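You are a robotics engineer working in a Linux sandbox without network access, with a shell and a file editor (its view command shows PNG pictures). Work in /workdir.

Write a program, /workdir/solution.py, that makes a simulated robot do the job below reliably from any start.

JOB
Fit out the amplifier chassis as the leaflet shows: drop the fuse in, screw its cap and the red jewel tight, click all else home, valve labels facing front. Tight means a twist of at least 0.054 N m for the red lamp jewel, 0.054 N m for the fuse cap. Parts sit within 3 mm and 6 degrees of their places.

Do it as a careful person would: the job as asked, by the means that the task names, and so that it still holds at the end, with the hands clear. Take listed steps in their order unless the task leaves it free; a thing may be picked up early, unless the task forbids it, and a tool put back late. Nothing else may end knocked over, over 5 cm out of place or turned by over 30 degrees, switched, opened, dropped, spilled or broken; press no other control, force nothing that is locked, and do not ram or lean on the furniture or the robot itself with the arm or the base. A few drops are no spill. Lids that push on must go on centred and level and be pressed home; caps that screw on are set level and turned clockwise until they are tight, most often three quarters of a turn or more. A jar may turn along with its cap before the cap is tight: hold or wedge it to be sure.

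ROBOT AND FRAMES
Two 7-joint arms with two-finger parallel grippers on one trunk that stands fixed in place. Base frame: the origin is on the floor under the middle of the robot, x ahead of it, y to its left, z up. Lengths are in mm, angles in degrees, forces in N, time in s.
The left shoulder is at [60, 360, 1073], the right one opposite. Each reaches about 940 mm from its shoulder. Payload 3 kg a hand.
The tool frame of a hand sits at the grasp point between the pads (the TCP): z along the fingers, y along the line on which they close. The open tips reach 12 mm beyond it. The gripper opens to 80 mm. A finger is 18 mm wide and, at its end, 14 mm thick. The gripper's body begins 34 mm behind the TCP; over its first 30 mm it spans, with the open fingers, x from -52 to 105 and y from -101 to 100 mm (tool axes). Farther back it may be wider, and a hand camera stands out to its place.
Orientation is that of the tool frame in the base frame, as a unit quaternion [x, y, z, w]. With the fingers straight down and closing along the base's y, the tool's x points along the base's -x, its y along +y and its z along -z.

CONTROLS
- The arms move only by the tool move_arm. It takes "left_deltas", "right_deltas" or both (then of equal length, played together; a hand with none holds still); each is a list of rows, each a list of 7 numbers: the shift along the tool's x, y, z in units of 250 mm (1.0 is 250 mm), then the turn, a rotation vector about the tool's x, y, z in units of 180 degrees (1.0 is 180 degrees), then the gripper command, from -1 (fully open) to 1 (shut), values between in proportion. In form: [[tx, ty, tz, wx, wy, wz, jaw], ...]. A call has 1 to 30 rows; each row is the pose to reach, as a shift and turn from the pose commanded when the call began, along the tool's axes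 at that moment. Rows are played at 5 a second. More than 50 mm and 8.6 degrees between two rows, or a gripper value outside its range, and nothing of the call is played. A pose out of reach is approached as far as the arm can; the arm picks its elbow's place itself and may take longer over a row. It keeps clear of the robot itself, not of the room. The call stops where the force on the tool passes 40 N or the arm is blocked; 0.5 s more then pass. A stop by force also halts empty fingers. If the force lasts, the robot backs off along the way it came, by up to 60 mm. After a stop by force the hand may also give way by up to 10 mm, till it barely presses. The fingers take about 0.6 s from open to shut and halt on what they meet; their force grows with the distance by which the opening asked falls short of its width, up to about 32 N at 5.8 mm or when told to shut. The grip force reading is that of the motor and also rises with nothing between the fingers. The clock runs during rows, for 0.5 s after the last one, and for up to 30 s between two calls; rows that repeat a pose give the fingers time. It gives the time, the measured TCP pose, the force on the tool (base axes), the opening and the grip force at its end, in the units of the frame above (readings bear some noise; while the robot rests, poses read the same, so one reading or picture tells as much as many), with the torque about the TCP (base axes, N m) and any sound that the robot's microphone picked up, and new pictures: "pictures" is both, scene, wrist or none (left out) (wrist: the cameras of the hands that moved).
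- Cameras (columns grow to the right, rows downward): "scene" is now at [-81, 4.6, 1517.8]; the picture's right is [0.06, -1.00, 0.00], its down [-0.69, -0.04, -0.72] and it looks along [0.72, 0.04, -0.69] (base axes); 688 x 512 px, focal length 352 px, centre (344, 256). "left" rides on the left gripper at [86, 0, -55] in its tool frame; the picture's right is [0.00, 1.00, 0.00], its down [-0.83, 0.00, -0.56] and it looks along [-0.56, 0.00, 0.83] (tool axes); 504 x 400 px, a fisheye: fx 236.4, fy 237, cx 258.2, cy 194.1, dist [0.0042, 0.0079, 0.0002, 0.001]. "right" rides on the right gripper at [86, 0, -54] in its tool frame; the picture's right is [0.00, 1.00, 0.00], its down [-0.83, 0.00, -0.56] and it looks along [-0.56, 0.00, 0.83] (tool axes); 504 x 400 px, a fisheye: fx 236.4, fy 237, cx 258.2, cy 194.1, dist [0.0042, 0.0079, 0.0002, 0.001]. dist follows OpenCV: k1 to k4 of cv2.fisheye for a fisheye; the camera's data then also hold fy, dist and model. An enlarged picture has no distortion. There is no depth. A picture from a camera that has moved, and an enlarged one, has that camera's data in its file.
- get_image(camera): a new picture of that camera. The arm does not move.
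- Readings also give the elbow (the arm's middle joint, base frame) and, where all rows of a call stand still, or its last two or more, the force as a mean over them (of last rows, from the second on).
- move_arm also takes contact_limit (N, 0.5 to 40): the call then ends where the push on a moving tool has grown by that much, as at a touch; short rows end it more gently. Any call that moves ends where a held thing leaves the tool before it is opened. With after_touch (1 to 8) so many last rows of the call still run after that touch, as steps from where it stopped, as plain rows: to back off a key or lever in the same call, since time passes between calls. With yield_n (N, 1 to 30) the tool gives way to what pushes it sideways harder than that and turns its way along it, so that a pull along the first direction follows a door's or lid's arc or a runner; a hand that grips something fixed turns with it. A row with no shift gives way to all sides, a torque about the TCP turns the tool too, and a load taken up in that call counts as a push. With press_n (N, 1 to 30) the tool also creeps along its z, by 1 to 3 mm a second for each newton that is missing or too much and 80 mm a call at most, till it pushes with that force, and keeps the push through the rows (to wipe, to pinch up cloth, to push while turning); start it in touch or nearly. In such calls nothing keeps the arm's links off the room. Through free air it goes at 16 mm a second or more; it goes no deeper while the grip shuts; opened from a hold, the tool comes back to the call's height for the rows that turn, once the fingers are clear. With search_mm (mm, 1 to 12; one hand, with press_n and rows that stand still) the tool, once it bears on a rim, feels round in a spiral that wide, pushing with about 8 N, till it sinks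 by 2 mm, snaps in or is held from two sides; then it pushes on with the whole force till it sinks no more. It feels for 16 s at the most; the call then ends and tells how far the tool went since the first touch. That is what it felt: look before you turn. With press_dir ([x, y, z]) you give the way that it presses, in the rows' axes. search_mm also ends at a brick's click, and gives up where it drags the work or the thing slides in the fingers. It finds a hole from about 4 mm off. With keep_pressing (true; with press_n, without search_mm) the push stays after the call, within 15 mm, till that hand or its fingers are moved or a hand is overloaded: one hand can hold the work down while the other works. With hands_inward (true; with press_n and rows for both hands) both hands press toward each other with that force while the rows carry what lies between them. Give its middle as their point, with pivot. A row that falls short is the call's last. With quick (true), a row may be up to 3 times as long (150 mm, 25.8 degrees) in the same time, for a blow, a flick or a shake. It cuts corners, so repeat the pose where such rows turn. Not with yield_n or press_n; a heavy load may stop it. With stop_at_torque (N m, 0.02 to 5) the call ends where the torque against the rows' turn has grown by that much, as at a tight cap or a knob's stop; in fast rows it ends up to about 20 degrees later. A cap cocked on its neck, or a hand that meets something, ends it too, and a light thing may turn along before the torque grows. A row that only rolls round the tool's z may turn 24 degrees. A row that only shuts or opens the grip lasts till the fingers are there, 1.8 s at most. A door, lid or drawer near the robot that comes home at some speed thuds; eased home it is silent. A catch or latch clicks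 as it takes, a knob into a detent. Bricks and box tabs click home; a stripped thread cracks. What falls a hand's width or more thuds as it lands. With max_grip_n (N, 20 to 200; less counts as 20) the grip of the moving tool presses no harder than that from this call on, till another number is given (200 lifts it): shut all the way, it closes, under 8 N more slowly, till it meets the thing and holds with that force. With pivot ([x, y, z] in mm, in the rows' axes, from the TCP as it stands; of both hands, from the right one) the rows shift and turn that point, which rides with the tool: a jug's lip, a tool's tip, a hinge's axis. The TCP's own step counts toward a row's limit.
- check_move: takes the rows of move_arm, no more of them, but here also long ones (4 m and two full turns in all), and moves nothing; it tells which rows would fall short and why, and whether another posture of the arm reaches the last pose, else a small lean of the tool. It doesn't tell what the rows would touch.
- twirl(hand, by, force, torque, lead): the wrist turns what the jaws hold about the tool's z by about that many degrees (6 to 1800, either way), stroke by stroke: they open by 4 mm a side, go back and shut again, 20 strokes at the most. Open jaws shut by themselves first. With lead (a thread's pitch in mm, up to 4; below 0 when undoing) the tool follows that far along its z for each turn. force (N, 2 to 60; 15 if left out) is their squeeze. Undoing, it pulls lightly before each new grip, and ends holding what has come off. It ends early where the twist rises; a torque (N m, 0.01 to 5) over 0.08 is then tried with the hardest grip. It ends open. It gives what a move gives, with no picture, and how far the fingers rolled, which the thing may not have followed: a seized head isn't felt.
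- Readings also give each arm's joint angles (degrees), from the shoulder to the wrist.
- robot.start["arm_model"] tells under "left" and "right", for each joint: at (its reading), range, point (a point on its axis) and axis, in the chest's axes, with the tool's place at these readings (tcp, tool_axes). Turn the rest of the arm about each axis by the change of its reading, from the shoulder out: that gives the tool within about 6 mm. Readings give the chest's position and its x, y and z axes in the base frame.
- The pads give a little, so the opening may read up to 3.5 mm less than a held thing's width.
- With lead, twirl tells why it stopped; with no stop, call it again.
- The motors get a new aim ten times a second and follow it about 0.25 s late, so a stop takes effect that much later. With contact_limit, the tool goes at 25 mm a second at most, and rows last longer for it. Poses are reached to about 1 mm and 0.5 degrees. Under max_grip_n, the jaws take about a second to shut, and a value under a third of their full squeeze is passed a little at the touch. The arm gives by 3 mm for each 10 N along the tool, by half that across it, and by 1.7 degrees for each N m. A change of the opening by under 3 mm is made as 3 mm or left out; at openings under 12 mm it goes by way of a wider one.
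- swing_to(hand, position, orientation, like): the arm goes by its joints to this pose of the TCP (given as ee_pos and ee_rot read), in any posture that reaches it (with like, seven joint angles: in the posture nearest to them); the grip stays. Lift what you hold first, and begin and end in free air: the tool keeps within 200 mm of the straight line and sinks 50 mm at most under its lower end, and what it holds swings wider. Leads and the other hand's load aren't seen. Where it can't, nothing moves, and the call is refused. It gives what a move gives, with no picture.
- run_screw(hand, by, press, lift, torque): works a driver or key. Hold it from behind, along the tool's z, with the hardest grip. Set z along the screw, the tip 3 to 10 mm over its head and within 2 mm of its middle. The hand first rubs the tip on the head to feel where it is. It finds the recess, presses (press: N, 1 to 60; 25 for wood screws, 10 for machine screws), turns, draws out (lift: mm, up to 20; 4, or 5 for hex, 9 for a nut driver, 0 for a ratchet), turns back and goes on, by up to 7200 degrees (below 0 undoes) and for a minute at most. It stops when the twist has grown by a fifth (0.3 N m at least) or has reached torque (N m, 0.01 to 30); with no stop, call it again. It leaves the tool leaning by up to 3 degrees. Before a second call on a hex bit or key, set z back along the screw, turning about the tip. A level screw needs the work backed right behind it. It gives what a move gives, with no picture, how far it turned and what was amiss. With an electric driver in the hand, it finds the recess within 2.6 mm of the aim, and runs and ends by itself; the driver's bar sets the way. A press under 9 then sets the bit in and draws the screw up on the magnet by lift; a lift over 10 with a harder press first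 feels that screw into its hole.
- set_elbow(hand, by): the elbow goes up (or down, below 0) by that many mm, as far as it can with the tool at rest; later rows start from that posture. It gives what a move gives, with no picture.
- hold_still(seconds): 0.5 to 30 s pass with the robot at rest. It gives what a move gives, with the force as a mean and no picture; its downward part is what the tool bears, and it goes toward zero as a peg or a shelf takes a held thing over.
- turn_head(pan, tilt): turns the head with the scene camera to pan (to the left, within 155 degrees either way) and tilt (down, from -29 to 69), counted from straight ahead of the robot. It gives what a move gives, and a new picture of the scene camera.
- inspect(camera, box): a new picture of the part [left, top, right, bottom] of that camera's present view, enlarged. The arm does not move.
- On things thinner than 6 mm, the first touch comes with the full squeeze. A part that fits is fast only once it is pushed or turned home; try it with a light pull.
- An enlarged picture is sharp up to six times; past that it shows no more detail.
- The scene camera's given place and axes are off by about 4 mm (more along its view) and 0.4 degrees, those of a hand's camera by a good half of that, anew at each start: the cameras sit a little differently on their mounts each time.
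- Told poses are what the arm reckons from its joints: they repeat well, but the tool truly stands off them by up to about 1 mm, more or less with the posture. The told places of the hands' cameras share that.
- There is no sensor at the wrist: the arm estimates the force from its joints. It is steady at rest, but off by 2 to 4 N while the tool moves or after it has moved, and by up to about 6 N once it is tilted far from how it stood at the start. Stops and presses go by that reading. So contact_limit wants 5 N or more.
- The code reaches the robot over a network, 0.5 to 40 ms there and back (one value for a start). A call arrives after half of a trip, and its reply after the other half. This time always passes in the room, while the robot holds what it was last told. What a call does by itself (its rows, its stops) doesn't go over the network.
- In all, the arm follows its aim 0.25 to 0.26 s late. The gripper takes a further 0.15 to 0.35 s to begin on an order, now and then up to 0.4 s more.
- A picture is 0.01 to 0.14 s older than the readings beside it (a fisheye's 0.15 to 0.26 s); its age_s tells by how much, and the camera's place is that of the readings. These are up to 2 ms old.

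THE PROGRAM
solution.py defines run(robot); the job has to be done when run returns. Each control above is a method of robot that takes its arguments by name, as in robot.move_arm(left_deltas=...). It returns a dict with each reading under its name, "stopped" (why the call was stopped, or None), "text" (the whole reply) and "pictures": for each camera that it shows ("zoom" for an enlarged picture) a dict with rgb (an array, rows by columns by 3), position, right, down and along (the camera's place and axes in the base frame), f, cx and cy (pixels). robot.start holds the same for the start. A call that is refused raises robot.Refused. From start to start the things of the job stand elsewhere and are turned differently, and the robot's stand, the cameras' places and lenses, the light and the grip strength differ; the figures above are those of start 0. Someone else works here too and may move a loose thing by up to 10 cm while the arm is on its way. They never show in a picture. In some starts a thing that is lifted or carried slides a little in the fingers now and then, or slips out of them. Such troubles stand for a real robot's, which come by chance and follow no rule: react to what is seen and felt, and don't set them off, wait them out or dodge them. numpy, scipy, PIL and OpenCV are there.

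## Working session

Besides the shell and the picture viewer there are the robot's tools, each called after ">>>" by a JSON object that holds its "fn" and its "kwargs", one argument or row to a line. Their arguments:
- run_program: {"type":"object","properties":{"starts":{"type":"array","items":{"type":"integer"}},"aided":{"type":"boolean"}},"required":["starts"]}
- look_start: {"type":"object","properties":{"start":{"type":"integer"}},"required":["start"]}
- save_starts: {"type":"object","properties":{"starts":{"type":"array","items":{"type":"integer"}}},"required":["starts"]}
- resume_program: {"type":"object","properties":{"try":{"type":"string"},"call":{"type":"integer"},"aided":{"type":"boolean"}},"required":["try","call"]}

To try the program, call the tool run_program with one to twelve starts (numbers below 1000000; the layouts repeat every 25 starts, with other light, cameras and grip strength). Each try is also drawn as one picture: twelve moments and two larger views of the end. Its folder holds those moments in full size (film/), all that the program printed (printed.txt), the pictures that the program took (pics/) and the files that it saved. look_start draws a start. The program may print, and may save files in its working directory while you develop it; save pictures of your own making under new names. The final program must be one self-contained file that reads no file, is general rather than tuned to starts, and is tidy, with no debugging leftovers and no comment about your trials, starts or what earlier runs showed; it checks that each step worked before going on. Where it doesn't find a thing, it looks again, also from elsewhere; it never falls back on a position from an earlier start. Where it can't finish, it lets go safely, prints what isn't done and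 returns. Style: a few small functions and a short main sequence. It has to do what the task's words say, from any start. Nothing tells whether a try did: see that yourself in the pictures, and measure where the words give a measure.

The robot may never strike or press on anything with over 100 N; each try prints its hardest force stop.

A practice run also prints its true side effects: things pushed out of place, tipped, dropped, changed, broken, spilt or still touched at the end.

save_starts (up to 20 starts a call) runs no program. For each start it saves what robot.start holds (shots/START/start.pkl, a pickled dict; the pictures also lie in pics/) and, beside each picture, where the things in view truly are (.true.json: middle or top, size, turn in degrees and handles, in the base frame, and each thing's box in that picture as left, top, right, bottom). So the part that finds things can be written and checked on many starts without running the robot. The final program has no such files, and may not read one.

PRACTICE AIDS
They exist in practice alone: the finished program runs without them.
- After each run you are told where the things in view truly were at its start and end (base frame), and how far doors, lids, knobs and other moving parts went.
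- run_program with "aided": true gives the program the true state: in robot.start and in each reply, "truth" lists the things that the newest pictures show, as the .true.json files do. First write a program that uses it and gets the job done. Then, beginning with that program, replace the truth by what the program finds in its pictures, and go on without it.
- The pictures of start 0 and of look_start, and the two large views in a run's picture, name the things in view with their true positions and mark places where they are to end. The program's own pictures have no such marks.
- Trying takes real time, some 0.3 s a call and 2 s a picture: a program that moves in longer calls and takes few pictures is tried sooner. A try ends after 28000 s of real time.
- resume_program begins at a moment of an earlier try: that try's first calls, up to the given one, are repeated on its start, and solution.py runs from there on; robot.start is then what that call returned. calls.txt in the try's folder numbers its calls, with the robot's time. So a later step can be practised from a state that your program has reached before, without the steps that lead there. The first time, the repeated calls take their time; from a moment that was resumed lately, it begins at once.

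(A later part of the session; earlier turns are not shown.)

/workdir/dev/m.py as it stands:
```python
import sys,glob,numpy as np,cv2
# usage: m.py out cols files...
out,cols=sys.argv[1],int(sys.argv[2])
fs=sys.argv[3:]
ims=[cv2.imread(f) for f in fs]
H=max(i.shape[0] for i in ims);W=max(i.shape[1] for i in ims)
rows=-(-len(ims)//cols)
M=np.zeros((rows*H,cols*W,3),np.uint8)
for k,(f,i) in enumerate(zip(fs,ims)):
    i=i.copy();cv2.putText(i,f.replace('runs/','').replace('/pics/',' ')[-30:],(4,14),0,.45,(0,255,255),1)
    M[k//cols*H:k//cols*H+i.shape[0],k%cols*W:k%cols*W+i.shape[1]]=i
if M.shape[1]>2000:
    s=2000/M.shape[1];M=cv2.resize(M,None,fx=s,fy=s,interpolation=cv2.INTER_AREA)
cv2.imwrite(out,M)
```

View /workdir/dev/b.png

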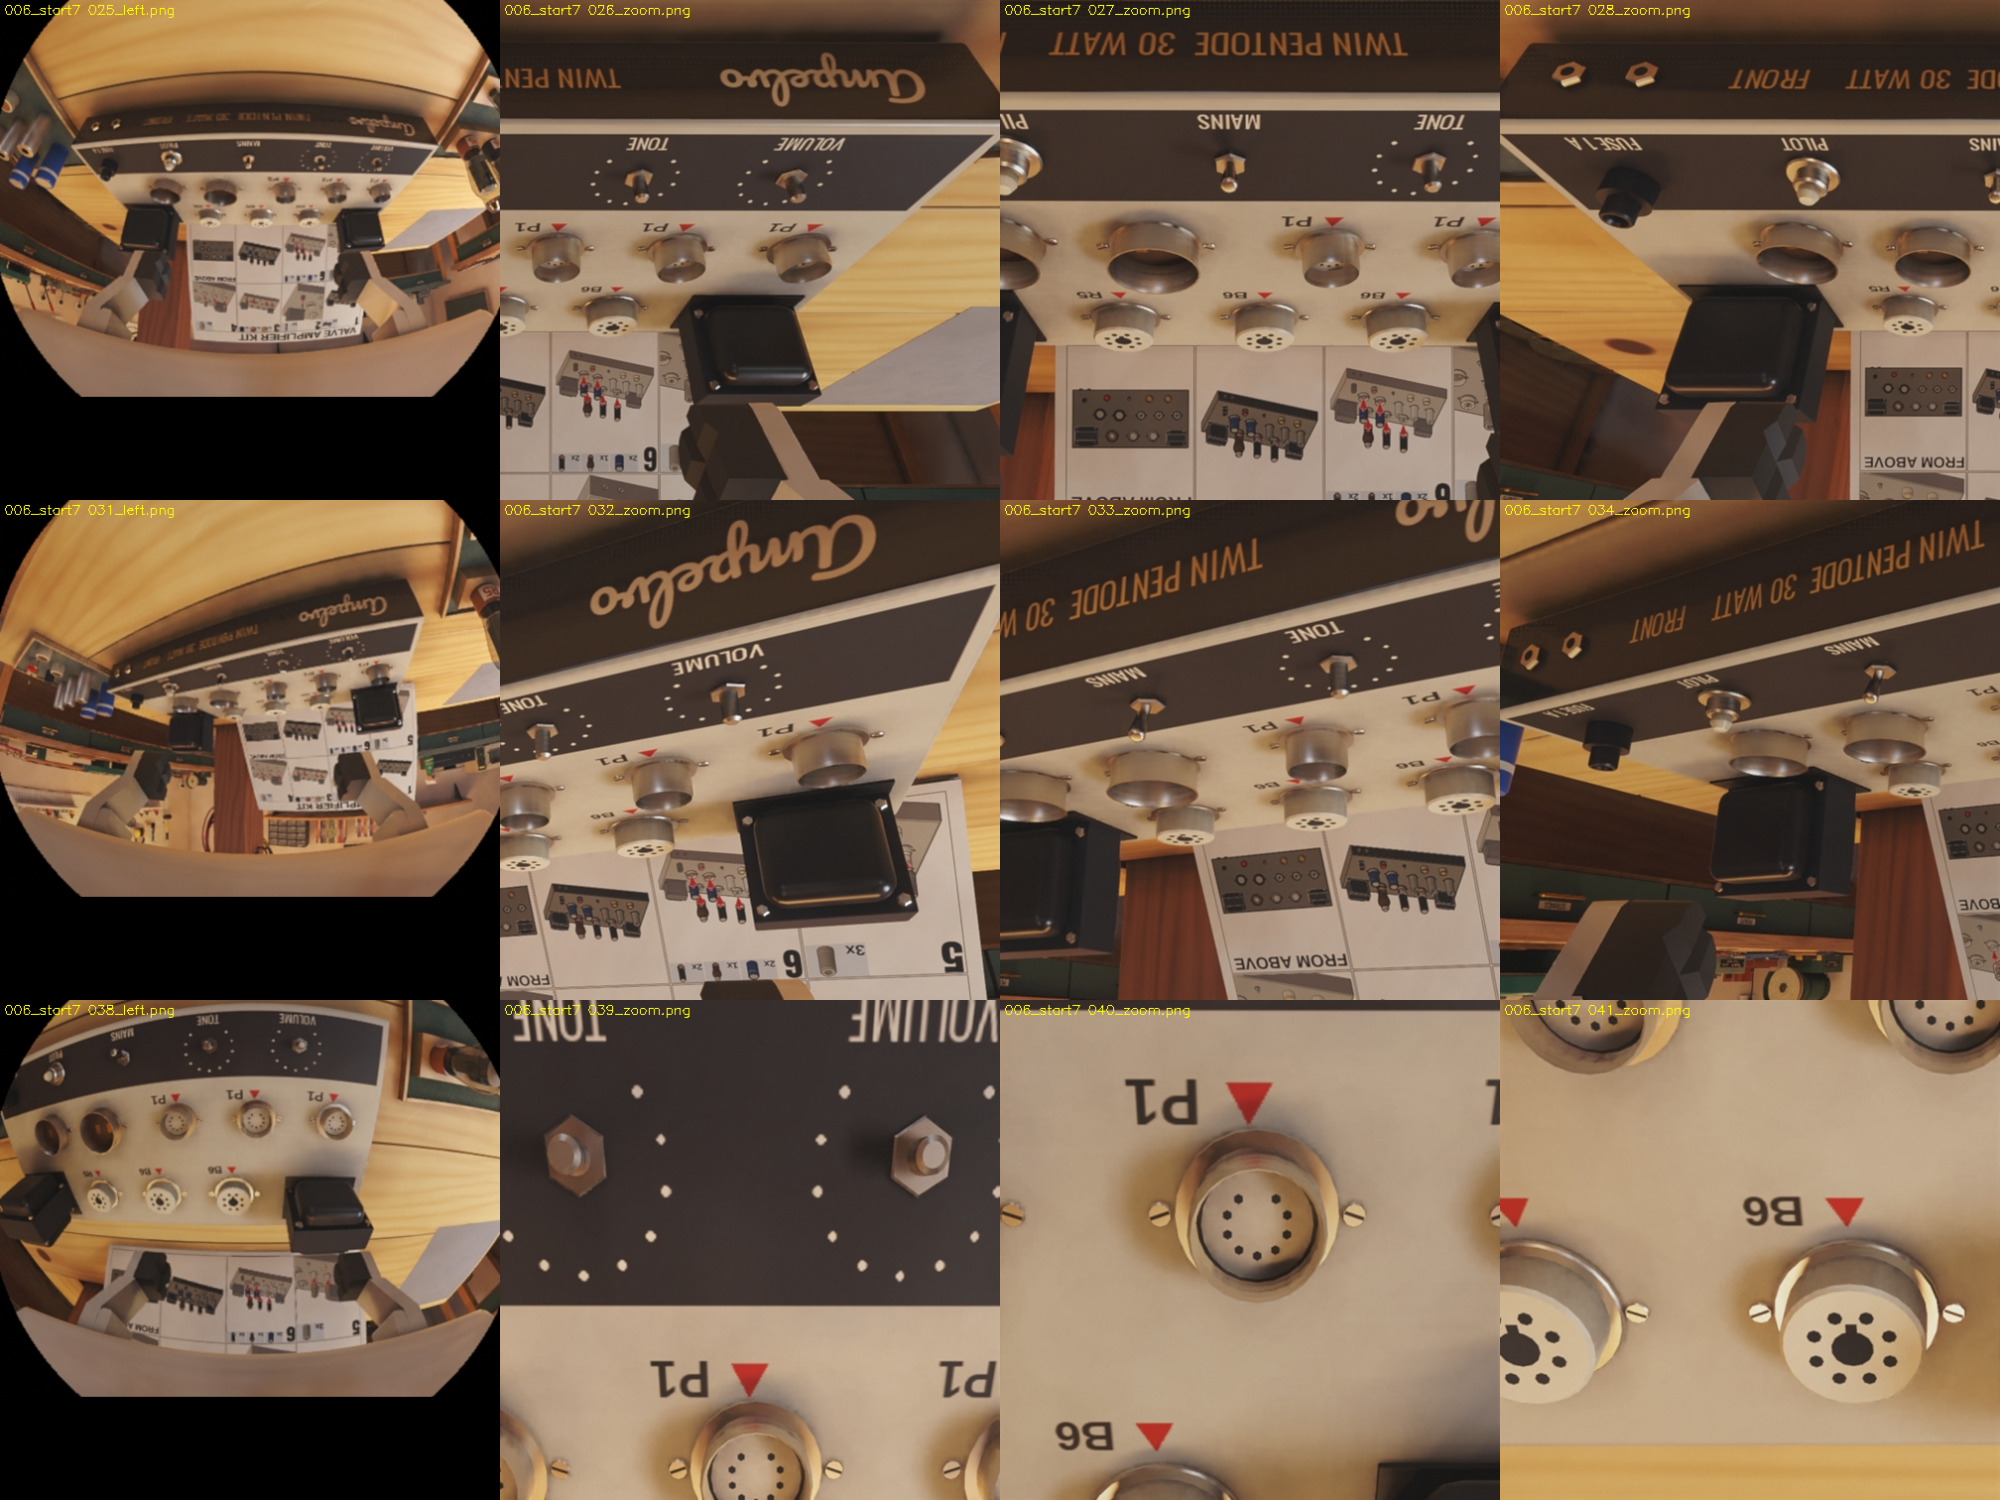

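```bash
cd /workdir; cat > dev/geo.py <<'E'
import numpy as np, pickle, cv2
from scipy.spatial.transform import Rotation as Ro
def axes(p): return np.array([p['right'],p['down'],p['along']]).T
def proj(p,X):
    d=(np.atleast_2d(np.array(X,float))-p['position'])@axes(p)
    x,y,z=d.T
    if p.get('model')=='fisheye':
        r=np.hypot(x,y)+1e-9;t=np.arctan2(r,z);k=p['dist']
        td=t*(1+k[0]*t**2+k[1]*t**4+k[2]*t**6+k[3]*t**8)
        return np.c_[p['cx']+p['f']*td*x/r,p['cy']+p['fy']*td*y/r]
    return np.c_[p['cx']+p['f']*x/z,p['cy']+p['f']*y/z]
def ray(p,uv):
    uv=np.atleast_2d(uv)
    return np.c_[(uv[:,0]-p['cx'])/p['f'],(uv[:,1]-p['cy'])/p['f'],np.ones(len(uv))]@axes(p).T
def onz(p,uv,z):
    d=ray(p,uv);return p['position']+d*((z-p['position'][2])/d[:,2])[:,None]
def ortho(p,c,z,half=(130,240),s=4,yaw=0):
    xs=np.arange(half[0],-half[0],-1/s);ys=np.arange(half[1],-half[1],-1/s)
    X,Y=np.meshgrid(xs,ys,indexing='ij')
    a=np.radians(yaw)
    P=np.c_[c[0]+X.ravel()*np.cos(a)-Y.ravel()*np.sin(a),c[1]+X.ravel()*np.sin(a)+Y.ravel()*np.cos(a),np.full(X.size,z)]
    uv=proj(p,P).astype(np.float32).reshape(*X.shape,2)
    return cv2.remap(p['rgb'],uv[...,0],uv[...,1],cv2.INTER_LINEAR)
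E
cat > dev/ba0.py <<'E'
import sys;sys.path.insert(0,'dev')
from geo import *
L=pickle.load(open('runs/006_start7/log.pkl','rb'))
Z=[(r,p) for h,r,p in L if p.get('model')!='fisheye']
print(len(Z),Z[0][1].keys())
# triangles
for z in (785,790,795):
  print(z)
  for i,(r,p) in enumerate(Z):
    im=p['rgb'].astype(float)
    red=(im[...,0]-im[...,1])/(im[...,0]+20)
    n,lab,st,cen=cv2.connectedComponentsWithStats((red>.5).astype(np.uint8))
    ok=[k for k in range(1,n) if st[k,4]>15]
    if not ok: continue
    P=onz(p,cen[ok],z)-[820,220,0]
    P=P[(abs(P[:,0])<90)&(abs(P[:,1])<200)]
    if i in (1,4,7,10,13,16): print(i,P[:,:2].round(1).tolist())
o=[ortho(p,[820,220],790) for r,p in Z[:3]]
M=np.where(o[1]>0,o[1],np.maximum(o[0],o[2]))
cv2.imwrite('dev/a.png',M[...,::-1])
E
python3 dev/ba0.py
```

```text
18 dict_keys(['position', 'right', 'down', 'along', 'f', 'cx', 'cy', 'age_s', 'rgb'])
785
1 [[-29.2, 37.8], [-28.9, 104.3], [41.4, -69.2], [41.6, 8.8], [41.5, 82.7]]
4 [[-32.7, 100.5], [-32.9, 33.7], [38.1, 78.8], [37.8, 4.9], [37.5, -73.1]]
7 [[42.1, -63.4], [-29.1, 43.7], [42.1, 14.8], [-29.3, 110.5], [42.4, 88.8]]
10 [[-17.0, 38.3], [-16.9, 106.6], [54.6, -70.8], [55.5, 8.7], [55.5, 84.2]]
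13 [[-11.2, 97.6], [-11.7, 28.3], [62.2, 75.1]]
16 [[-30.3, 100.7], [41.5, 78.6]]
790
1 [[-30.7, 37.1], [-30.4, 102.3], [38.5, -67.8], [38.8, 8.7], [38.7, 81.1]]
4 [[-33.3, 101.1], [-33.5, 35.6], [36.1, 79.8], [35.8, 7.4], [35.5, -69.1]]
7 [[40.0, -64.7], [-29.8, 40.4], [40.0, 12.0], [-30.0, 105.9], [40.3, 84.5]]
10 [[-24.3, 37.2], [-24.2, 103.4], [45.0, -68.5], [45.9, 8.5], [45.9, 81.6]]
13 [[-21.9, 99.0], [-22.4, 32.5], [48.6, 77.4]]
16 [[-31.2, 100.7], [38.8, 79.1]]
795
1 [[-32.2, 36.3], [-31.9, 100.3], [35.6, -66.4], [35.9, 8.5], [35.8, 79.5]]
4 [[-34.0, 101.7], [-34.2, 37.5], [34.1, 80.8], [33.8, 9.8], [33.5, -65.1]]
7 [[37.9, -65.9], [-30.5, 37.0], [37.9, 9.2], [-30.6, 101.2], [38.2, 80.3]]
10 [[-31.7, 36.1], [-31.6, 100.1], [35.4, -66.3], [36.3, 8.2], [36.3, 79.1]]
13 [[-32.6, 100.4], [-33.1, 36.7], [34.9, 79.7]]
16 [[-32.1, 100.7], [36.1, 79.7]]
```

View /workdir/dev/a.png

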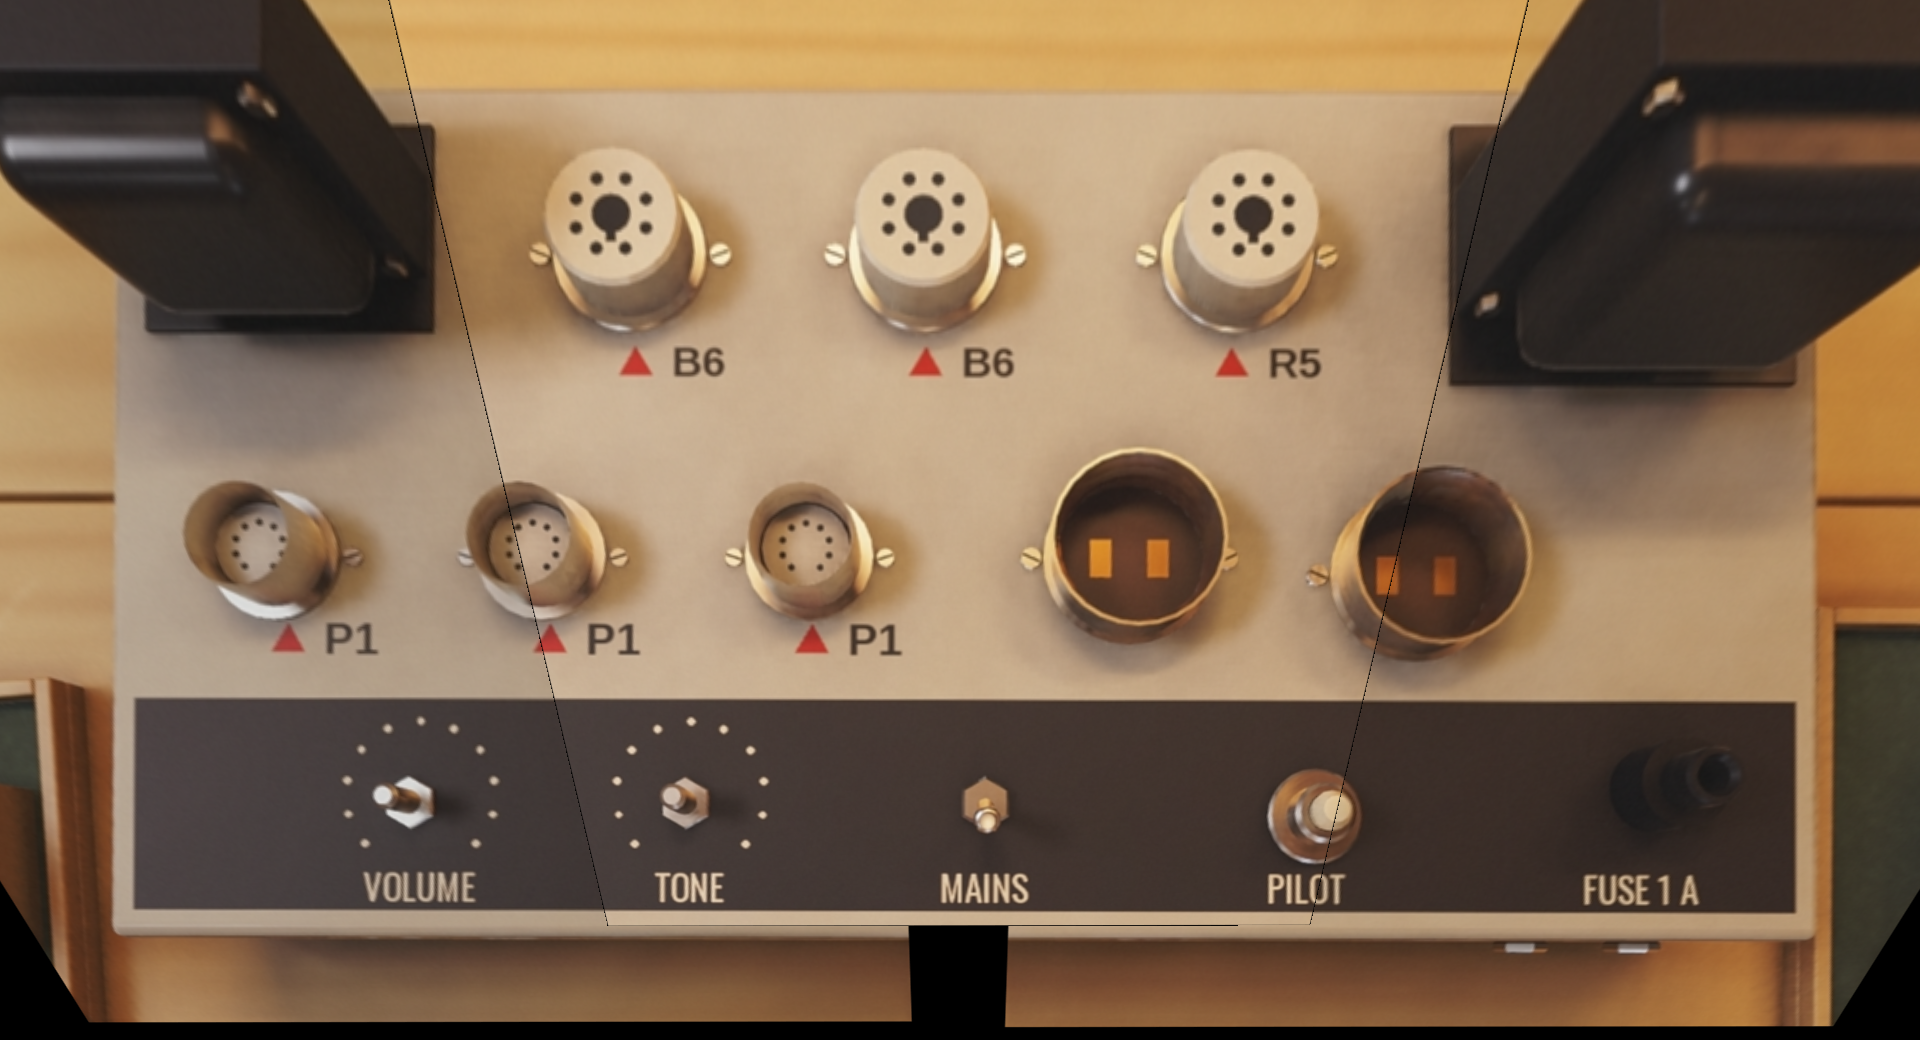

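```bash
cd /workdir; cat > dev/ba1.py <<'E'
import sys;sys.path.insert(0,'dev')
from geo import *
from scipy.optimize import least_squares
L=pickle.load(open('runs/006_start7/log.pkl','rb'))
Z=[(r,p) for h,r,p in L if p.get('model')!='fisheye']
C=np.array([820,220,0.])
tri=[(-32,165),(-32,100.5),(-32,36.5),(36,79.5),(36,8.5),(36,-66.4)]
dots=[(-69+18*np.cos(np.radians(a)),y+18*np.sin(np.radians(a))) for y in (131.5,65.5) for a in np.linspace(-130,130,11)]
M=np.array([(x,y,795.) for x,y in tri+dots])+C
obs=[]
for i,(r,p) in enumerate(Z):
    s=8
    for k,X in enumerate(M):
        uv=proj(p,X)[0]
        if not(15<uv[0]<489 and 15<uv[1]<489):continue
        h=9 if k<6 else 4.2
        o=ortho(p,X,795,(h,h),s).astype(float)
        if k<6: w=(o[...,0]-o[...,1])/(o[...,0]+20)
        else: w=o.mean(2)
        bg=np.median(w);pk=cv2.GaussianBlur(w,(0,0),2).max()
        if (k<6 and pk<.5) or (k>=6 and pk<bg*1.8+10):continue
        n,lab,st,cen=cv2.connectedComponentsWithStats((w>(bg+pk)/2).astype(np.uint8))
        j=1+np.argmax(st[1:,4]);a=st[j,4]/s/s
        if (k<6 and not 22<a<36) or (k>=6 and not 1.5<a<7):continue
        if st[j,0]==0 or st[j,1]==0 or st[j,0]+st[j,2]==w.shape[1] or st[j,1]+st[j,3]==w.shape[0]:continue
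        P=X+[h-cen[j][1]/s,h-cen[j][0]/s,0]
        obs.append((i,k,proj(p,P)[0],a))
print(len(obs),np.bincount([o[0] for o in obs]),np.median([o[3] for o in obs if o[1]<6]),np.median([o[3] for o in obs if o[1]>=6]))
def fix(p,x):
    A=axes(p);q=dict(p);q['position']=p['position']+A@x[:3]
    B=A@Ro.from_rotvec(x[3:6]*.001).as_matrix();q['right'],q['down'],q['along']=B.T
    return q
nv=6
def res(x,show=False):
    P=np.c_[x[7:7+56].reshape(-1,2),np.full(28,x[6])]
    E=x[63:].reshape(nv,6)
    Q=[fix(p,x[:6]+E[i//3]) for i,(r,p) in enumerate(Z)]
    rr=[]
    for i,k,uv,a in obs:
        rr+=list((proj(Q[i],P[k])[0]-uv)/Q[i]['f']*600)
    return np.r_[rr,E[:,:3].ravel()*.5,E[:,3:].ravel()*.3,x[:3]/8,x[3:6]/15]
x0=np.r_[np.zeros(6),795,M[:,:2].ravel(),np.zeros(6*nv)]
s=least_squares(res,x0,loss='soft_l1',f_scale=.5)
x=s.x
print('he',x[:6].round(2),'z',x[6].round(2),'rms',np.median(abs(s.fun[:2*len(obs)])))
print(x[63:].reshape(nv,6).round(2))
P=x[7:63].reshape(-1,2)-C[:2]
print(P[:6].round(2))
for D in (P[6:17],P[17:]):
    f=least_squares(lambda c:np.hypot(*(D-c[:2]).T)-c[2],[*D.mean(0),18]);print(f.x.round(2),np.degrees(np.arctan2(D[:,1]-f.x[1],D[:,0]-f.x[0])).round(1))
E=x[63:].reshape(nv,6)
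pickle.dump(([fix(p,x[:6]+E[i//3]) for i,(r,p) in enumerate(Z)],x),open('dev/ba.pkl','wb'))
E
python3 dev/ba1.py
```

```text
206 [26 15  1 21 12  2 23 20  1 23 14  0 17 11  0 17  2  1] 26.078125 3.0
he [ 1.73  0.44 -0.26 -2.5   2.   -2.15] z 796.17 rms 0.033597654158651645
[[-0.05  0.01 -0.06 -0.2   0.08  0.02]
 [ 0.28  0.07  0.01 -0.49  0.2   0.26]
 [ 0.02 -0.25  0.34  0.43 -0.36 -0.05]
 [-0.08  0.12 -0.03  0.17  0.39 -0.06]
 [ 0.1   0.21 -0.28 -0.13 -0.11 -0.26]
 [-0.15 -0.14  0.01  0.09 -0.1  -0.  ]]
[[-31.65 166.41]
 [-31.6  102.41]
 [-31.59  38.34]
 [ 36.43  81.71]
 [ 36.46  10.73]
 [ 36.48 -64.16]]
[-68.92 133.93  18.17] [-131.2 -105.   -78.9  -52.7  -26.5   -0.    26.6   52.7   79.   105.
  131.3]
[-68.86  67.91  18.15] [-131.3 -105.1  -79.   -52.9  -26.4   -0.3   26.7   52.6   79.1  105.2
  131.2]
```

```bash
cd /workdir; cat > dev/ba2.py <<'E'
import sys;sys.path.insert(0,'dev')
from geo import *
Q,x=pickle.load(open('dev/ba.pkl','rb'))
z0=x[6]
C=np.array([820,220,0.])
def grid(im,c,h,s,step=5):
    im=im.copy()
    for v in np.arange(-300,300,step):
        r=int(round((h[0]-(v-c[0]))*s));cc=int(round((h[1]-(v-c[1]))*s))
        if 0<=r<im.shape[0]: im[r,::4]=(0,255,255);cv2.putText(im,str(v),(0,r),0,.35,(255,255,0),1)
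        if 0<=cc<im.shape[1]: im[::4,cc]=(0,255,255);cv2.putText(im,str(v),(cc-8,10),0,.3,(255,255,0),1)
    return im
def best(X,views):
    for v in views:
        c=[(np.abs(proj(Q[i],X)[0]-252).max(),i) for i in range(3*v,3*v+3)]
        yield Q[min(c)[1]]
# edges
for nm,c,ax in (('front',(-102,0),0),('back',(102,0),0),('left',(-20,207),1),('right',(-20,-203),1),('strip f',(-97,30),0),('strip b',(-46,-30),0),('strip l',(-70,202),1),('strip r',(-60,-198),1)):
    X=C+[*c,z0];p=next(best(X,[0]))
    o=ortho(p,X,z0,(6,6),10).astype(float)
    pr=o.mean(1-ax);g=np.abs(np.diff(pr,axis=0)).sum(1);g=np.convolve(g,np.ones(7),'same')
    print(nm,round(c[ax]+6-(np.argmax(g)+.5)/10,2))
rows=[]
for c,dz in (((62,82),15),((-12,38),14),((-12,-40),14),((-72,-81),14),((-68,-162),18),((-69,68),14)):
    X=C+[*c,z0+dz]
    ims=[]
    for p in best(X,[0,1,2,3]):
        o=ortho(p,X,z0+dz,(25,25),6.5)
        if c[1]==-162:o=np.clip(o.astype(int)*4,0,255).astype(np.uint8)
        ims.append(grid(o,c,(25,25),6.5))
    rows.append(np.vstack(ims))
cv2.imwrite('dev/a.png',np.hstack(rows)[...,::-1])
E
python3 dev/ba2.py
```

```text
front -100.25
back 102.95
left 209.15
right -206.95
strip f -96.85
strip b -45.45
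strip l 203.95
strip r -202.15
```

View /workdir/dev/a.png

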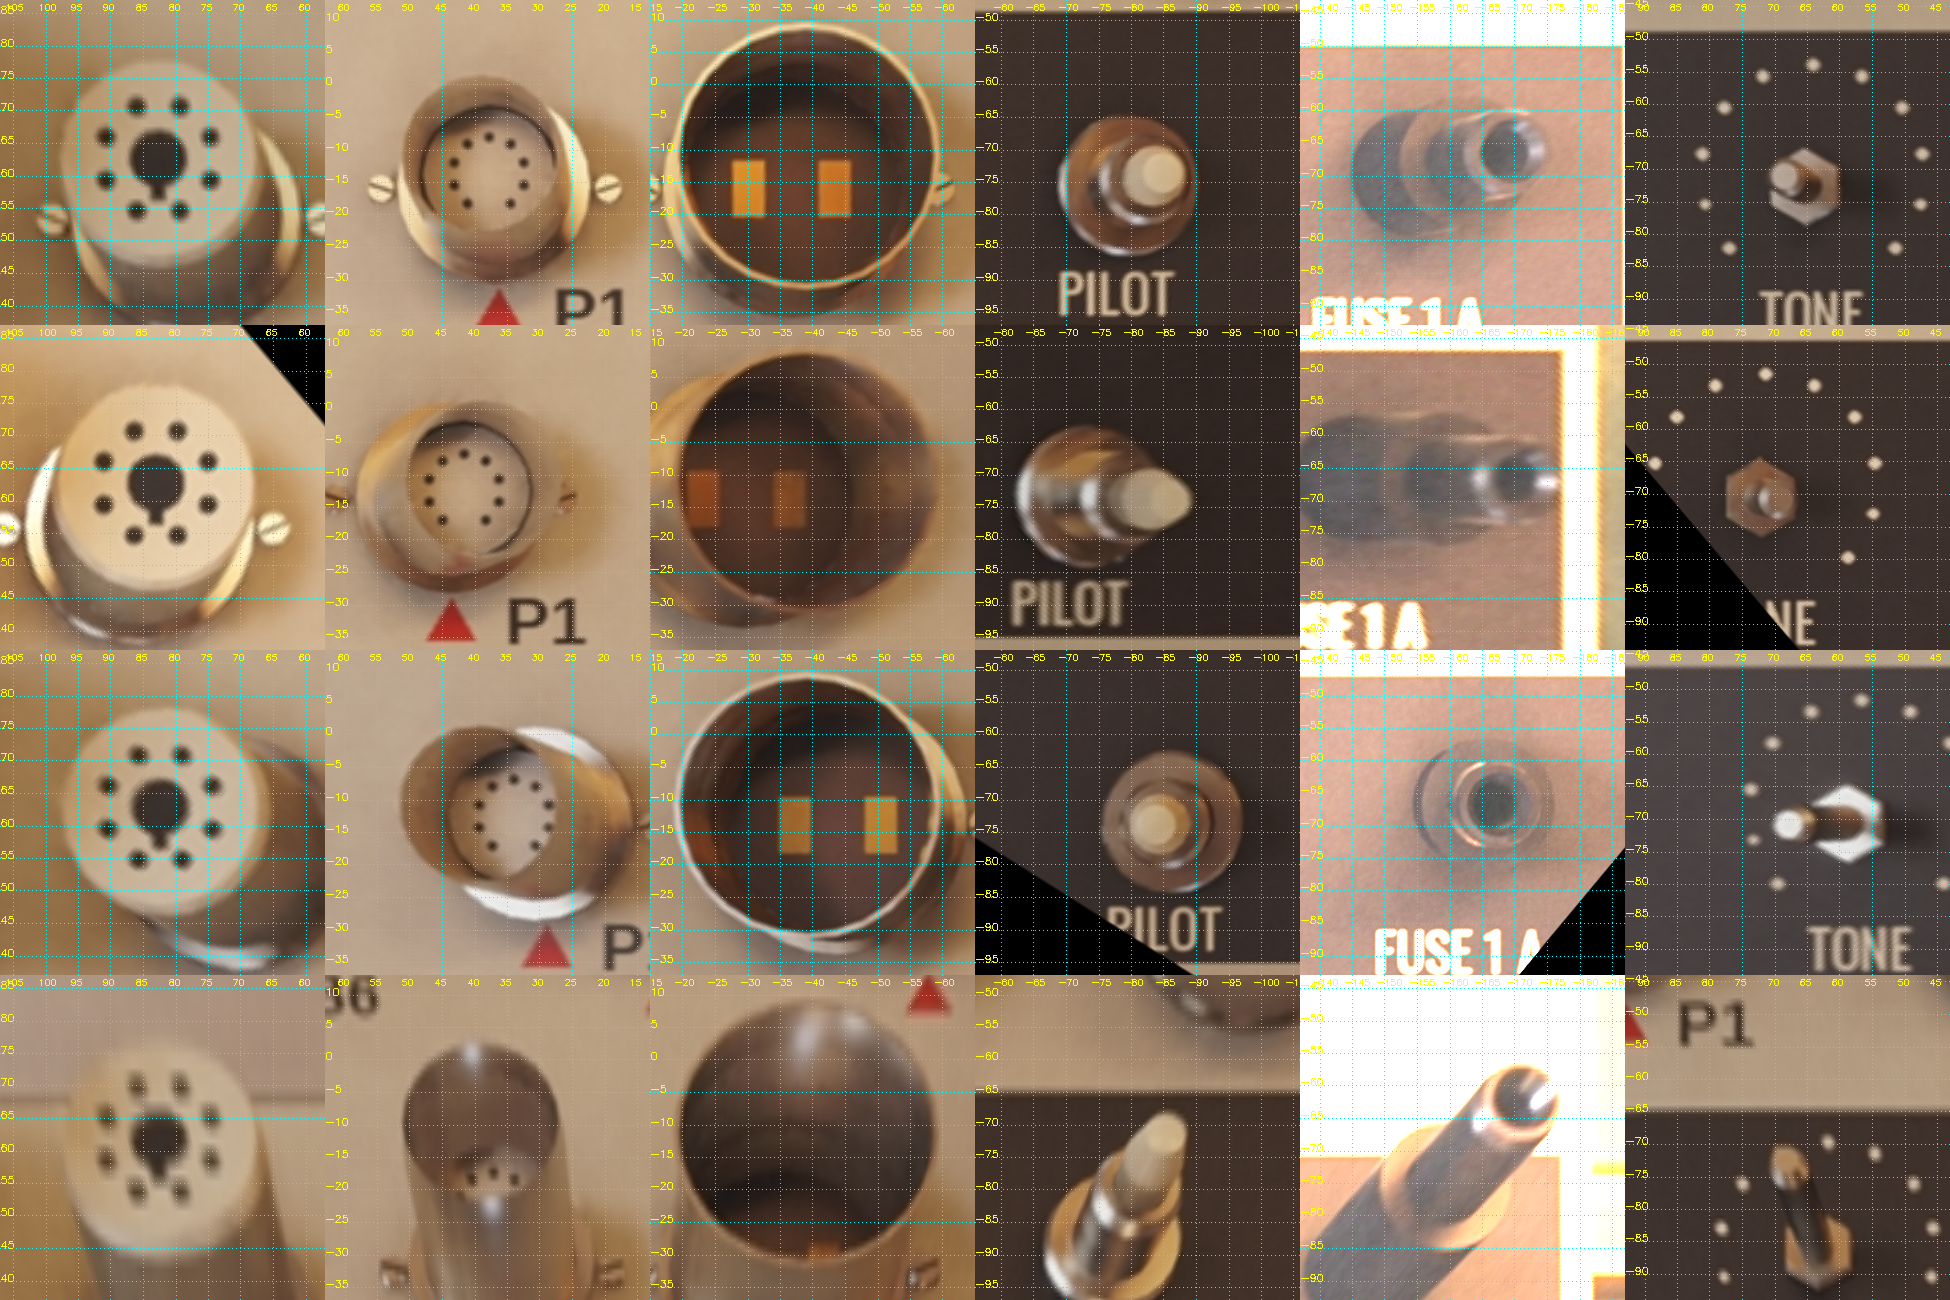

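```bash
cd /workdir; cat > dev/ba3.py <<'E'
import sys;sys.path.insert(0,'dev')
from geo import *
from scipy.optimize import minimize
from scipy.ndimage import map_coordinates
Q,x=pickle.load(open('dev/ba.pkl','rb'))
z0=x[6]
C=np.array([820,220,z0])
G=[cv2.GaussianBlur(np.log(q['rgb'].astype(np.float32).mean(2)+8),(0,0),.8) for q in Q]
a=np.linspace(0,2*np.pi,90,endpoint=False);U=np.c_[np.cos(a),np.sin(a),0*a]
def samp(i,P):
    uv=proj(Q[i],P);return map_coordinates(G[i],uv.T[::-1],order=1)
def fit(name,c,r,sign=0,views=(0,1,2,5),ridge=False,d=.35):
    X=C+c
    I=[i for i in range(len(Q)) if i//3 in views and np.abs(proj(Q[i],X+U*r)-252).max()<245]
    def f(v):
        s=0
        for i in I:
            g=samp(i,C+v[:3]+U*(v[3]+d))-samp(i,C+v[:3]+U*(v[3]-d))
            s+=np.mean(np.sqrt(np.abs(g))*(np.sign(g)*sign if sign else 1))
        return -s
    rng=np.random.default_rng(0)
    R=[minimize(f,np.r_[c,r]+rng.normal(size=4)*[.4,.4,1,.3],method='Nelder-Mead',options=dict(initial_simplex=None,xatol=.02,fatol=1e-4)) for _ in range(8)]
    b=min(R,key=lambda r:r.fun);print(name,b.x.round(2),I,round(b.fun,2))
for y in (82.3,11.3,-63.7): fit('oct hole',[63,y,14.5],4.4,1)
fit('oct top',[63,82.3,14.5],15)
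for y in (166.8,102.8,38.8): fit('P1 rim',[-11,y,14],12.2)
fit('cap out',[-11,-39.3,14],20);fit('cap in',[-11,-39.3,14],19,1)
fit('cap2 out',[-15,-109,14],20);fit('cap2 in',[-15,-109,14],19,1)
fit('pilot flange',[-74.7,-83.2,4],11);fit('pilot thread',[-74.7,-83.2,12],6.5)
fit('fuse hole',[-68.5,-166.5,22],3.8,1,(0,1,2,3));fit('fuse top',[-68.5,-166.5,22],6.3,0,(0,1,2,3));fit('fuse body',[-68.5,-166.5,12],10,0,(0,1,2,3))
fit('tone',[-70.8,68.2,14],2.3,-1,(0,2,3,5));fit('vol',[-70.8,134.2,14],2.3,-1,(0,2,3,5))
E
python3 dev/ba3.py; python3 dev/m.py dev/a.png 3 runs/006_start7/pics/0{32,33,34}_zoom.png
```

```text
oct hole [63.02 82.89 14.49  4.38] [0, 1, 3, 6, 7, 17] -4.26
oct hole [63.15 10.94 14.44  4.34] [1, 4, 7] -2.08
oct hole [ 63.09 -65.04  14.48   4.28] [1, 2, 4, 5, 7, 8] -4.21
oct top [62.91 82.97 13.31 15.84] [0, 1, 3, 6, 7, 17] -2.13
P1 rim [-10.9  168.94  14.7   11.84] [0, 3, 6, 7] -1.7
P1 rim [-11.01 103.63  15.06  11.86] [0, 3, 4, 6, 7, 16] -2.54
P1 rim [-11.1   38.82  15.    11.91] [0, 1, 3, 4, 5, 6, 7] -2.53
cap out [-10.86 -39.1   13.81  19.36] [1, 2, 4, 5, 7, 8] -4.0
cap in [-10.86 -39.1   13.8   19.36] [1, 2, 4, 5, 7, 8] -4.0
cap2 out [ -14.86 -109.06   14.06   19.44] [2, 4, 5, 8] -2.13
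cap2 in [ -14.87 -109.06   13.93   19.41] [2, 4, 5, 8] -2.0
pilot flange [-73.97 -84.12   1.6   11.42] [2, 5, 8] -1.79
pilot thread [-74.7  -85.51  11.54   5.9 ] [2, 5, 8] -1.32
fuse hole [ -66.64 -167.43   21.7     5.18] [2, 5, 8, 11] -1.44
fuse top [ -66.65 -167.42   21.66    5.16] [2, 5, 8, 11] -1.45
fuse body [ -66.74 -167.03   11.67   10.45] [2, 5, 8, 11] -1.01
tone [-70.67  69.4   12.33   2.29] [0, 1, 6, 7, 9, 10, 15] -3.49
vol [-70.91 135.79  13.01   2.1 ] [0, 6, 9, 15] -2.21
```

```bash
cd /workdir; cat > dev/coarse.py <<'E'
import sys;sys.path.insert(0,'dev')
from geo import *
import json
from scipy.ndimage import map_coordinates
pts=[];w=[]
for y in np.linspace(-195,195,27):
    pts+=[(-55,y,0),(-88,y,0),(-36,y,0),(-102,y,-12),(-102,y,-42),(-135,y,-56)];w+=[-1,-1,1,-1,-1,1]
for y in np.linspace(-100,110,15): pts+=[(20,y,0),(90,y,0)];w+=[1,1]
for y in (-190,-150,-130,140,165,190):
    for z in (15,45): pts.append((38,y,z));w.append(-1)
for x in (-95,-80,-65,-50):
    for y in (-222,222): pts.append((x,y,0));w.append(1)
pts=np.array(pts,float);w=np.array(w,float);w-=w.mean()
for s in range(25):
    d=pickle.load(open(f'shots/{s}/start.pkl','rb'));p=d['pictures']['scene']
    g=np.log(p['rgb'].astype(np.float32).mean(2)+10)
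    best=(-9,)
    X,Y=np.meshgrid(np.arange(720,1000,4.),np.arange(80,340,5.));T=np.c_[X.ravel(),Y.ravel(),np.full(X.size,796)]
    for yaw in range(-12,13,2):
        P=Ro.from_euler('z',yaw,degrees=True).apply(pts)[None]+T[:,None]
        uv=proj(p,P.reshape(-1,3));v=map_coordinates(g,uv.T[::-1],order=1).reshape(len(T),-1)
        v-=v.mean(1,keepdims=True);sc=v@w/np.linalg.norm(v,axis=1)/np.linalg.norm(w)
        k=sc.argmax()
        if sc[k]>best[0]:best=(sc[k],T[k],yaw)
    print(s,round(best[0],2),best[1][:2],best[2])
E
python3 dev/coarse.py
```

```text
0 0.89 [872. 225.] 0
1 0.91 [816. 225.] 0
2 0.88 [880. 175.] 0
3 0.92 [820. 170.] 0
4 0.87 [872. 160.] 0
5 0.92 [932. 160.] 0
6 0.88 [816. 215.] 0
7 0.85 [824. 220.] 2
8 0.93 [836. 170.] 0
9 0.93 [820. 165.] 0
10 0.85 [836. 225.] 0
11 0.92 [836. 170.] 0
12 0.86 [824. 225.] 0
13 0.87 [824. 170.] 0
14 0.94 [876. 175.] 0
15 0.89 [824. 220.] 0
16 0.73 [932. 150.] 0
17 0.92 [924. 180.] 0
18 0.66 [860. 270.] 6
19 0.84 [824. 225.] 0
20 0.88 [924. 175.] 0
21 0.89 [864. 215.] 0
22 0.89 [812. 200.] 0
23 0.9 [920. 170.] 0
24 0.84 [924. 235.] 0
```

```bash
cd /workdir; cat > dev/lib0.py <<'E'
import numpy as np, pickle
from scipy.spatial.transform import Rotation as Ro
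def axes(p): return np.array([p['right'],p['down'],p['along']]).T
def proj(p,X):
    d=(np.atleast_2d(np.array(X,float))-p['position'])@axes(p)
    x,y,z=d.T
    if p.get('model')=='fisheye':
        r=np.hypot(x,y)+1e-9;t=np.arctan2(r,z);k=p['dist']
        td=t*(1+k[0]*t**2+k[1]*t**4+k[2]*t**6+k[3]*t**8)
        return np.c_[p['cx']+p['f']*td*x/r,p['cy']+p['fy']*td*y/r]
    return np.c_[p['cx']+p['f']*x/z,p['cy']+p['f']*y/z]
def ori(yaw,tilt,roll=0):
    return Ro.from_euler('z',yaw,degrees=True)*Ro.from_euler('y',-tilt,degrees=True)*Ro.from_quat([0,1,0,0])*Ro.from_euler('z',roll,degrees=True)
LOG=[]
class Arm:
    def __init__(s,robot,hand):
        s.robot,s.hand,s.r,s.open=robot,hand,robot.start,80
        s.cam=dict(robot.start['pictures'][hand]) if hand in robot.start.get('pictures',{}) else robot.get_image(camera=hand)['pictures'][hand]
        s.open=s.r[hand+'_opening']
        s.mount=(s.R.inv().apply(s.cam['position']-s.p),s.R.inv().as_matrix()@axes(s.cam))
    def get(s,k): return np.array(s.r[s.hand+'_'+k],float)
    @property
    def p(s): return s.get('ee_pos')
    @property
    def R(s): return Ro.from_quat(s.get('ee_rot'))
    def say(s,tag):
        extra=[l for l in s.r['text'].split('\n') if not l.startswith(('left_','right_','chest','head','time_s'))]
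        print(f"{tag}: t={s.r['time_s']} p={s.p} F={s.get('wrist_force')} T={s.get('wrist_torque')} open={s.get('opening')} grip={s.get('grip_force')} stop={s.r['stopped']} {extra}")
    def rows(s,rows,**kw):
        s.r=s.robot.move_arm(**{s.hand+'_deltas':[[float(v) for v in r] for r in rows]},**kw);return s.r
    def move(s,p=None,R=None,open=None,step=40,turn=8,hold=0,**kw):
        p=s.p if p is None else np.array(p,float);R=s.R if R is None else R
        if open is not None:s.open=open
        while True:
            d=s.R.inv().apply(p-s.p);w=(s.R.inv()*R).as_rotvec(degrees=True)
            n=int(max(1,np.ceil(np.linalg.norm(d)/step),np.ceil(np.linalg.norm(w)/turn)))
            ks=list(range(1,n+1))+[n]*hold
            s.rows([[*(d*k/n/250),*(w*k/n/180),1-s.open/40] for k in ks[:30]],**kw)
            if len(ks)<=30 or s.r['stopped'] or 'short' in s.r['text']:return s.r
    def exact(s,p,R,**kw):
        s.move(p,R,hold=2,**kw)
        for _ in range(2):
            if np.linalg.norm(s.p-p)<.3 and (s.R.inv()*R).magnitude()<.004:break
            s.move(p,R,hold=2)
    def zoom(s,X,w,tag=''):
        c=dict(s.cam);c['position']=s.p+s.R.apply(s.mount[0]);c['right'],c['down'],c['along']=(s.R.as_matrix()@s.mount[1]).T
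        u,v=proj(c,X)[0];u=np.clip(u,w/2,504-w/2);v=np.clip(v,w/2,400-w/2)
        z=s.robot.inspect(camera=s.hand,box=[int(u-w/2),int(v-w/2),int(u+w/2),int(v+w/2)])
        LOG.append((tag,s.hand,s.p,s.R.as_quat(),z['pictures']['zoom'],z.get('truth')));return z
def szoom(robot,cam,X,w,tag=''):
    u,v=proj(cam,X)[0]
    z=robot.inspect(camera='scene',box=[int(u-w/2),int(v-w*.372),int(u+w/2),int(v+w*.372)])
    LOG.append((tag,'scene',None,None,z['pictures']['zoom'],z.get('truth')));return z
def truth(r,name):
    return [t for t in r['truth'] if name in t['name']]
def dump(): pickle.dump(LOG,open('log.pkl','wb'))
E
cat > dev/e2.py <<'E'
def run(robot):
    L=Arm(robot,'left');Rr=Arm(robot,'right')
    L.move([450,600,1080],ori(0,0));Rr.move([450,-400,1080],ori(0,0))
    r=robot.turn_head(pan=10,tilt=35);cam=r['pictures']['scene']
    print([ (t['name'],t['centre'],t['size'],t['yaw']) for t in r['truth'] if 'amplifier' in t['name']])
    c=np.array([820,220,796.])
    L.move([600,300,1000],ori(0,0))
    szoom(robot,cam,[600,300,1020],115)
    L.move([600,300,1000],ori(60,0))
    szoom(robot,cam,[600,300,1020],115)
    L.zoom(L.p,200)
    X=c+[-12,-40,0]
    L.exact(X+[0,0,80],ori(-10,0),open=60);L.say('over')
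    L.exact(X+[0,0,16],ori(-10,0));L.say('down')
    L.move(open=0,hold=3);L.say('shut')
    L.zoom(L.p,200)
    for k in range(6):
        L.move(L.p+[-4,0,0],step=2,hold=2);L.say('pull')
        if abs(L.get('wrist_force')[0])>30:break
    L.move(open=60,hold=3);L.move(L.p+[0,0,100])
    L.move([450,600,1080],ori(0,0))
    r=robot.get_image(camera='scene')
    print([ (t['name'],t['centre'],t['size'],t['yaw']) for t in r['truth'] if 'amplifier' in t['name']])
    dump()
E
cat dev/lib0.py dev/e2.py > solution.py
```

```text
(no output)
```

>>> {"fn": "run_program", "kwargs": {
  "starts": [7],
  "aided": true
}}

```text
start 7: the program crashed; ended at 0 s after 1 calls; force stops 0; side effects: none; picture: runs/007_start7/film.png
truly, at the start (base frame, mm): small valve middle [638.0, 635.0, 776.0], turned -86.0 degrees; small valve middle [643.0, 573.0, 776.0], turned -86.0 degrees; small valve middle [648.0, 511.0, 776.0], turned -86.0 degrees; black based valve middle [723.0, 641.0, 802.0], turned -86.0 degrees; black based valve middle [728.0, 579.0, 802.0], turned -86.0 degrees; rectifier valve middle [732.0, 517.0, 808.0], turned -86.0 degrees; screening can middle [702.0, -61.0, 776.0], turned -90.0 degrees; screening can middle [701.0, -125.0, 776.0], turned -90.0 degrees; screening can middle [701.0, -189.0, 776.0], turned -90.0 degrees; blue smoothing capacitor middle [769.0, -85.0, 777.0], turned -90.0 degrees; blue smoothing capacitor middle [768.0, -165.0, 777.0], turned -90.0 degrees; amplifier knob middle [609.0, -56.0, 754.0], turned -90.0 degrees; amplifier knob middle [654.0, -103.0, 754.0], turned -90.0 degrees; red lamp jewel middle [605.0, -128.0, 758.0], turned -90.0 degrees; fuse cap middle [653.0, -155.0, 758.0], turned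 -90.0 degrees; chassis parts tray middle [693.0, -125.0, 749.0], turned -90.0 degrees
truly, at the end (base frame, mm): small valve middle [638.0, 635.0, 776.0], turned -86.0 degrees; small valve middle [643.0, 573.0, 776.0], turned -86.0 degrees; small valve middle [648.0, 511.0, 776.0], turned -86.0 degrees; black based valve middle [723.0, 641.0, 802.0], turned -86.0 degrees; black based valve middle [728.0, 579.0, 802.0], turned -86.0 degrees; rectifier valve middle [732.0, 517.0, 808.0], turned -86.0 degrees; screening can middle [702.0, -61.0, 776.0], turned -90.0 degrees; screening can middle [701.0, -125.0, 776.0], turned -90.0 degrees; screening can middle [701.0, -189.0, 776.0], turned -90.0 degrees; blue smoothing capacitor middle [769.0, -85.0, 777.0], turned -90.0 degrees; blue smoothing capacitor middle [768.0, -165.0, 777.0], turned -90.0 degrees; amplifier knob middle [609.0, -56.0, 754.0], turned -90.0 degrees; amplifier knob middle [654.0, -103.0, 754.0], turned -90.0 degrees; red lamp jewel middle [605.0, -128.0, 758.0], turned -90.0 degrees; fuse cap middle [653.0, -155.0, 758.0], turned -90.0 degrees; chassis parts tray middle [693.0, -125.0, 749.0], turned -90.0 degrees
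Traceback (most recent call last):
  File "solution.py", line 59, in run
    L.move([450,600,1080],ori(0,0));Rr.move([450,-400,1080],ori(0,0))
    ~~~~~~^^^^^^^^^^^^^^^^^^^^^^^^^
  File "solution.py", line 38, in move
    s.rows([[*(d*k/n/250),*(w*k/n/180),1-s.open/40] for k in ks[:30]],**kw)
    ~~~~~~^^^^^^^^^^^^^^^^^^^^^^^^^^^^^^^^^^^^^^^^^^^^^^^^^^^^^^^^^^^^^^^^^
  File "solution.py", line 30, in rows
    s.r=s.robot.move_arm(**{s.hand+'_deltas':[[float(v) for v in r] for r in rows]},**kw);return s.r
        ~~~~~~~~~~~~~~~~^^^^^^^^^^^^^^^^^^^^^^^^^^^^^^^^^^^^^^^^^^^^^^^^^^^^^^^^^^^^^^^^^
Refused: -1.0025 is not a number from -1 to 1
```

```bash
cd /workdir; python3 - <<'E'
s=open('dev/lib0.py').read()
s=s.replace("s.open=s.r[hand+'_opening']","s.open=min(80,s.r[hand+'_opening'])")
s=s.replace("""            s.rows([[*(d*k/n/250),*(w*k/n/180),1-s.open/40] for k in ks[:30]],**kw)
            if len(ks)<=30 or""","""            use=[k for k in ks[:30] if np.abs(d*k/n).max()<249]
            s.rows([[*(d*k/n/250),*(w*k/n/180),1-s.open/40] for k in use],**kw)
            if len(ks)==len(use) or""")
open('dev/lib0.py','w').write(s)
E
cat dev/lib0.py dev/e2.py > solution.py
```

```text
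(no output)
```

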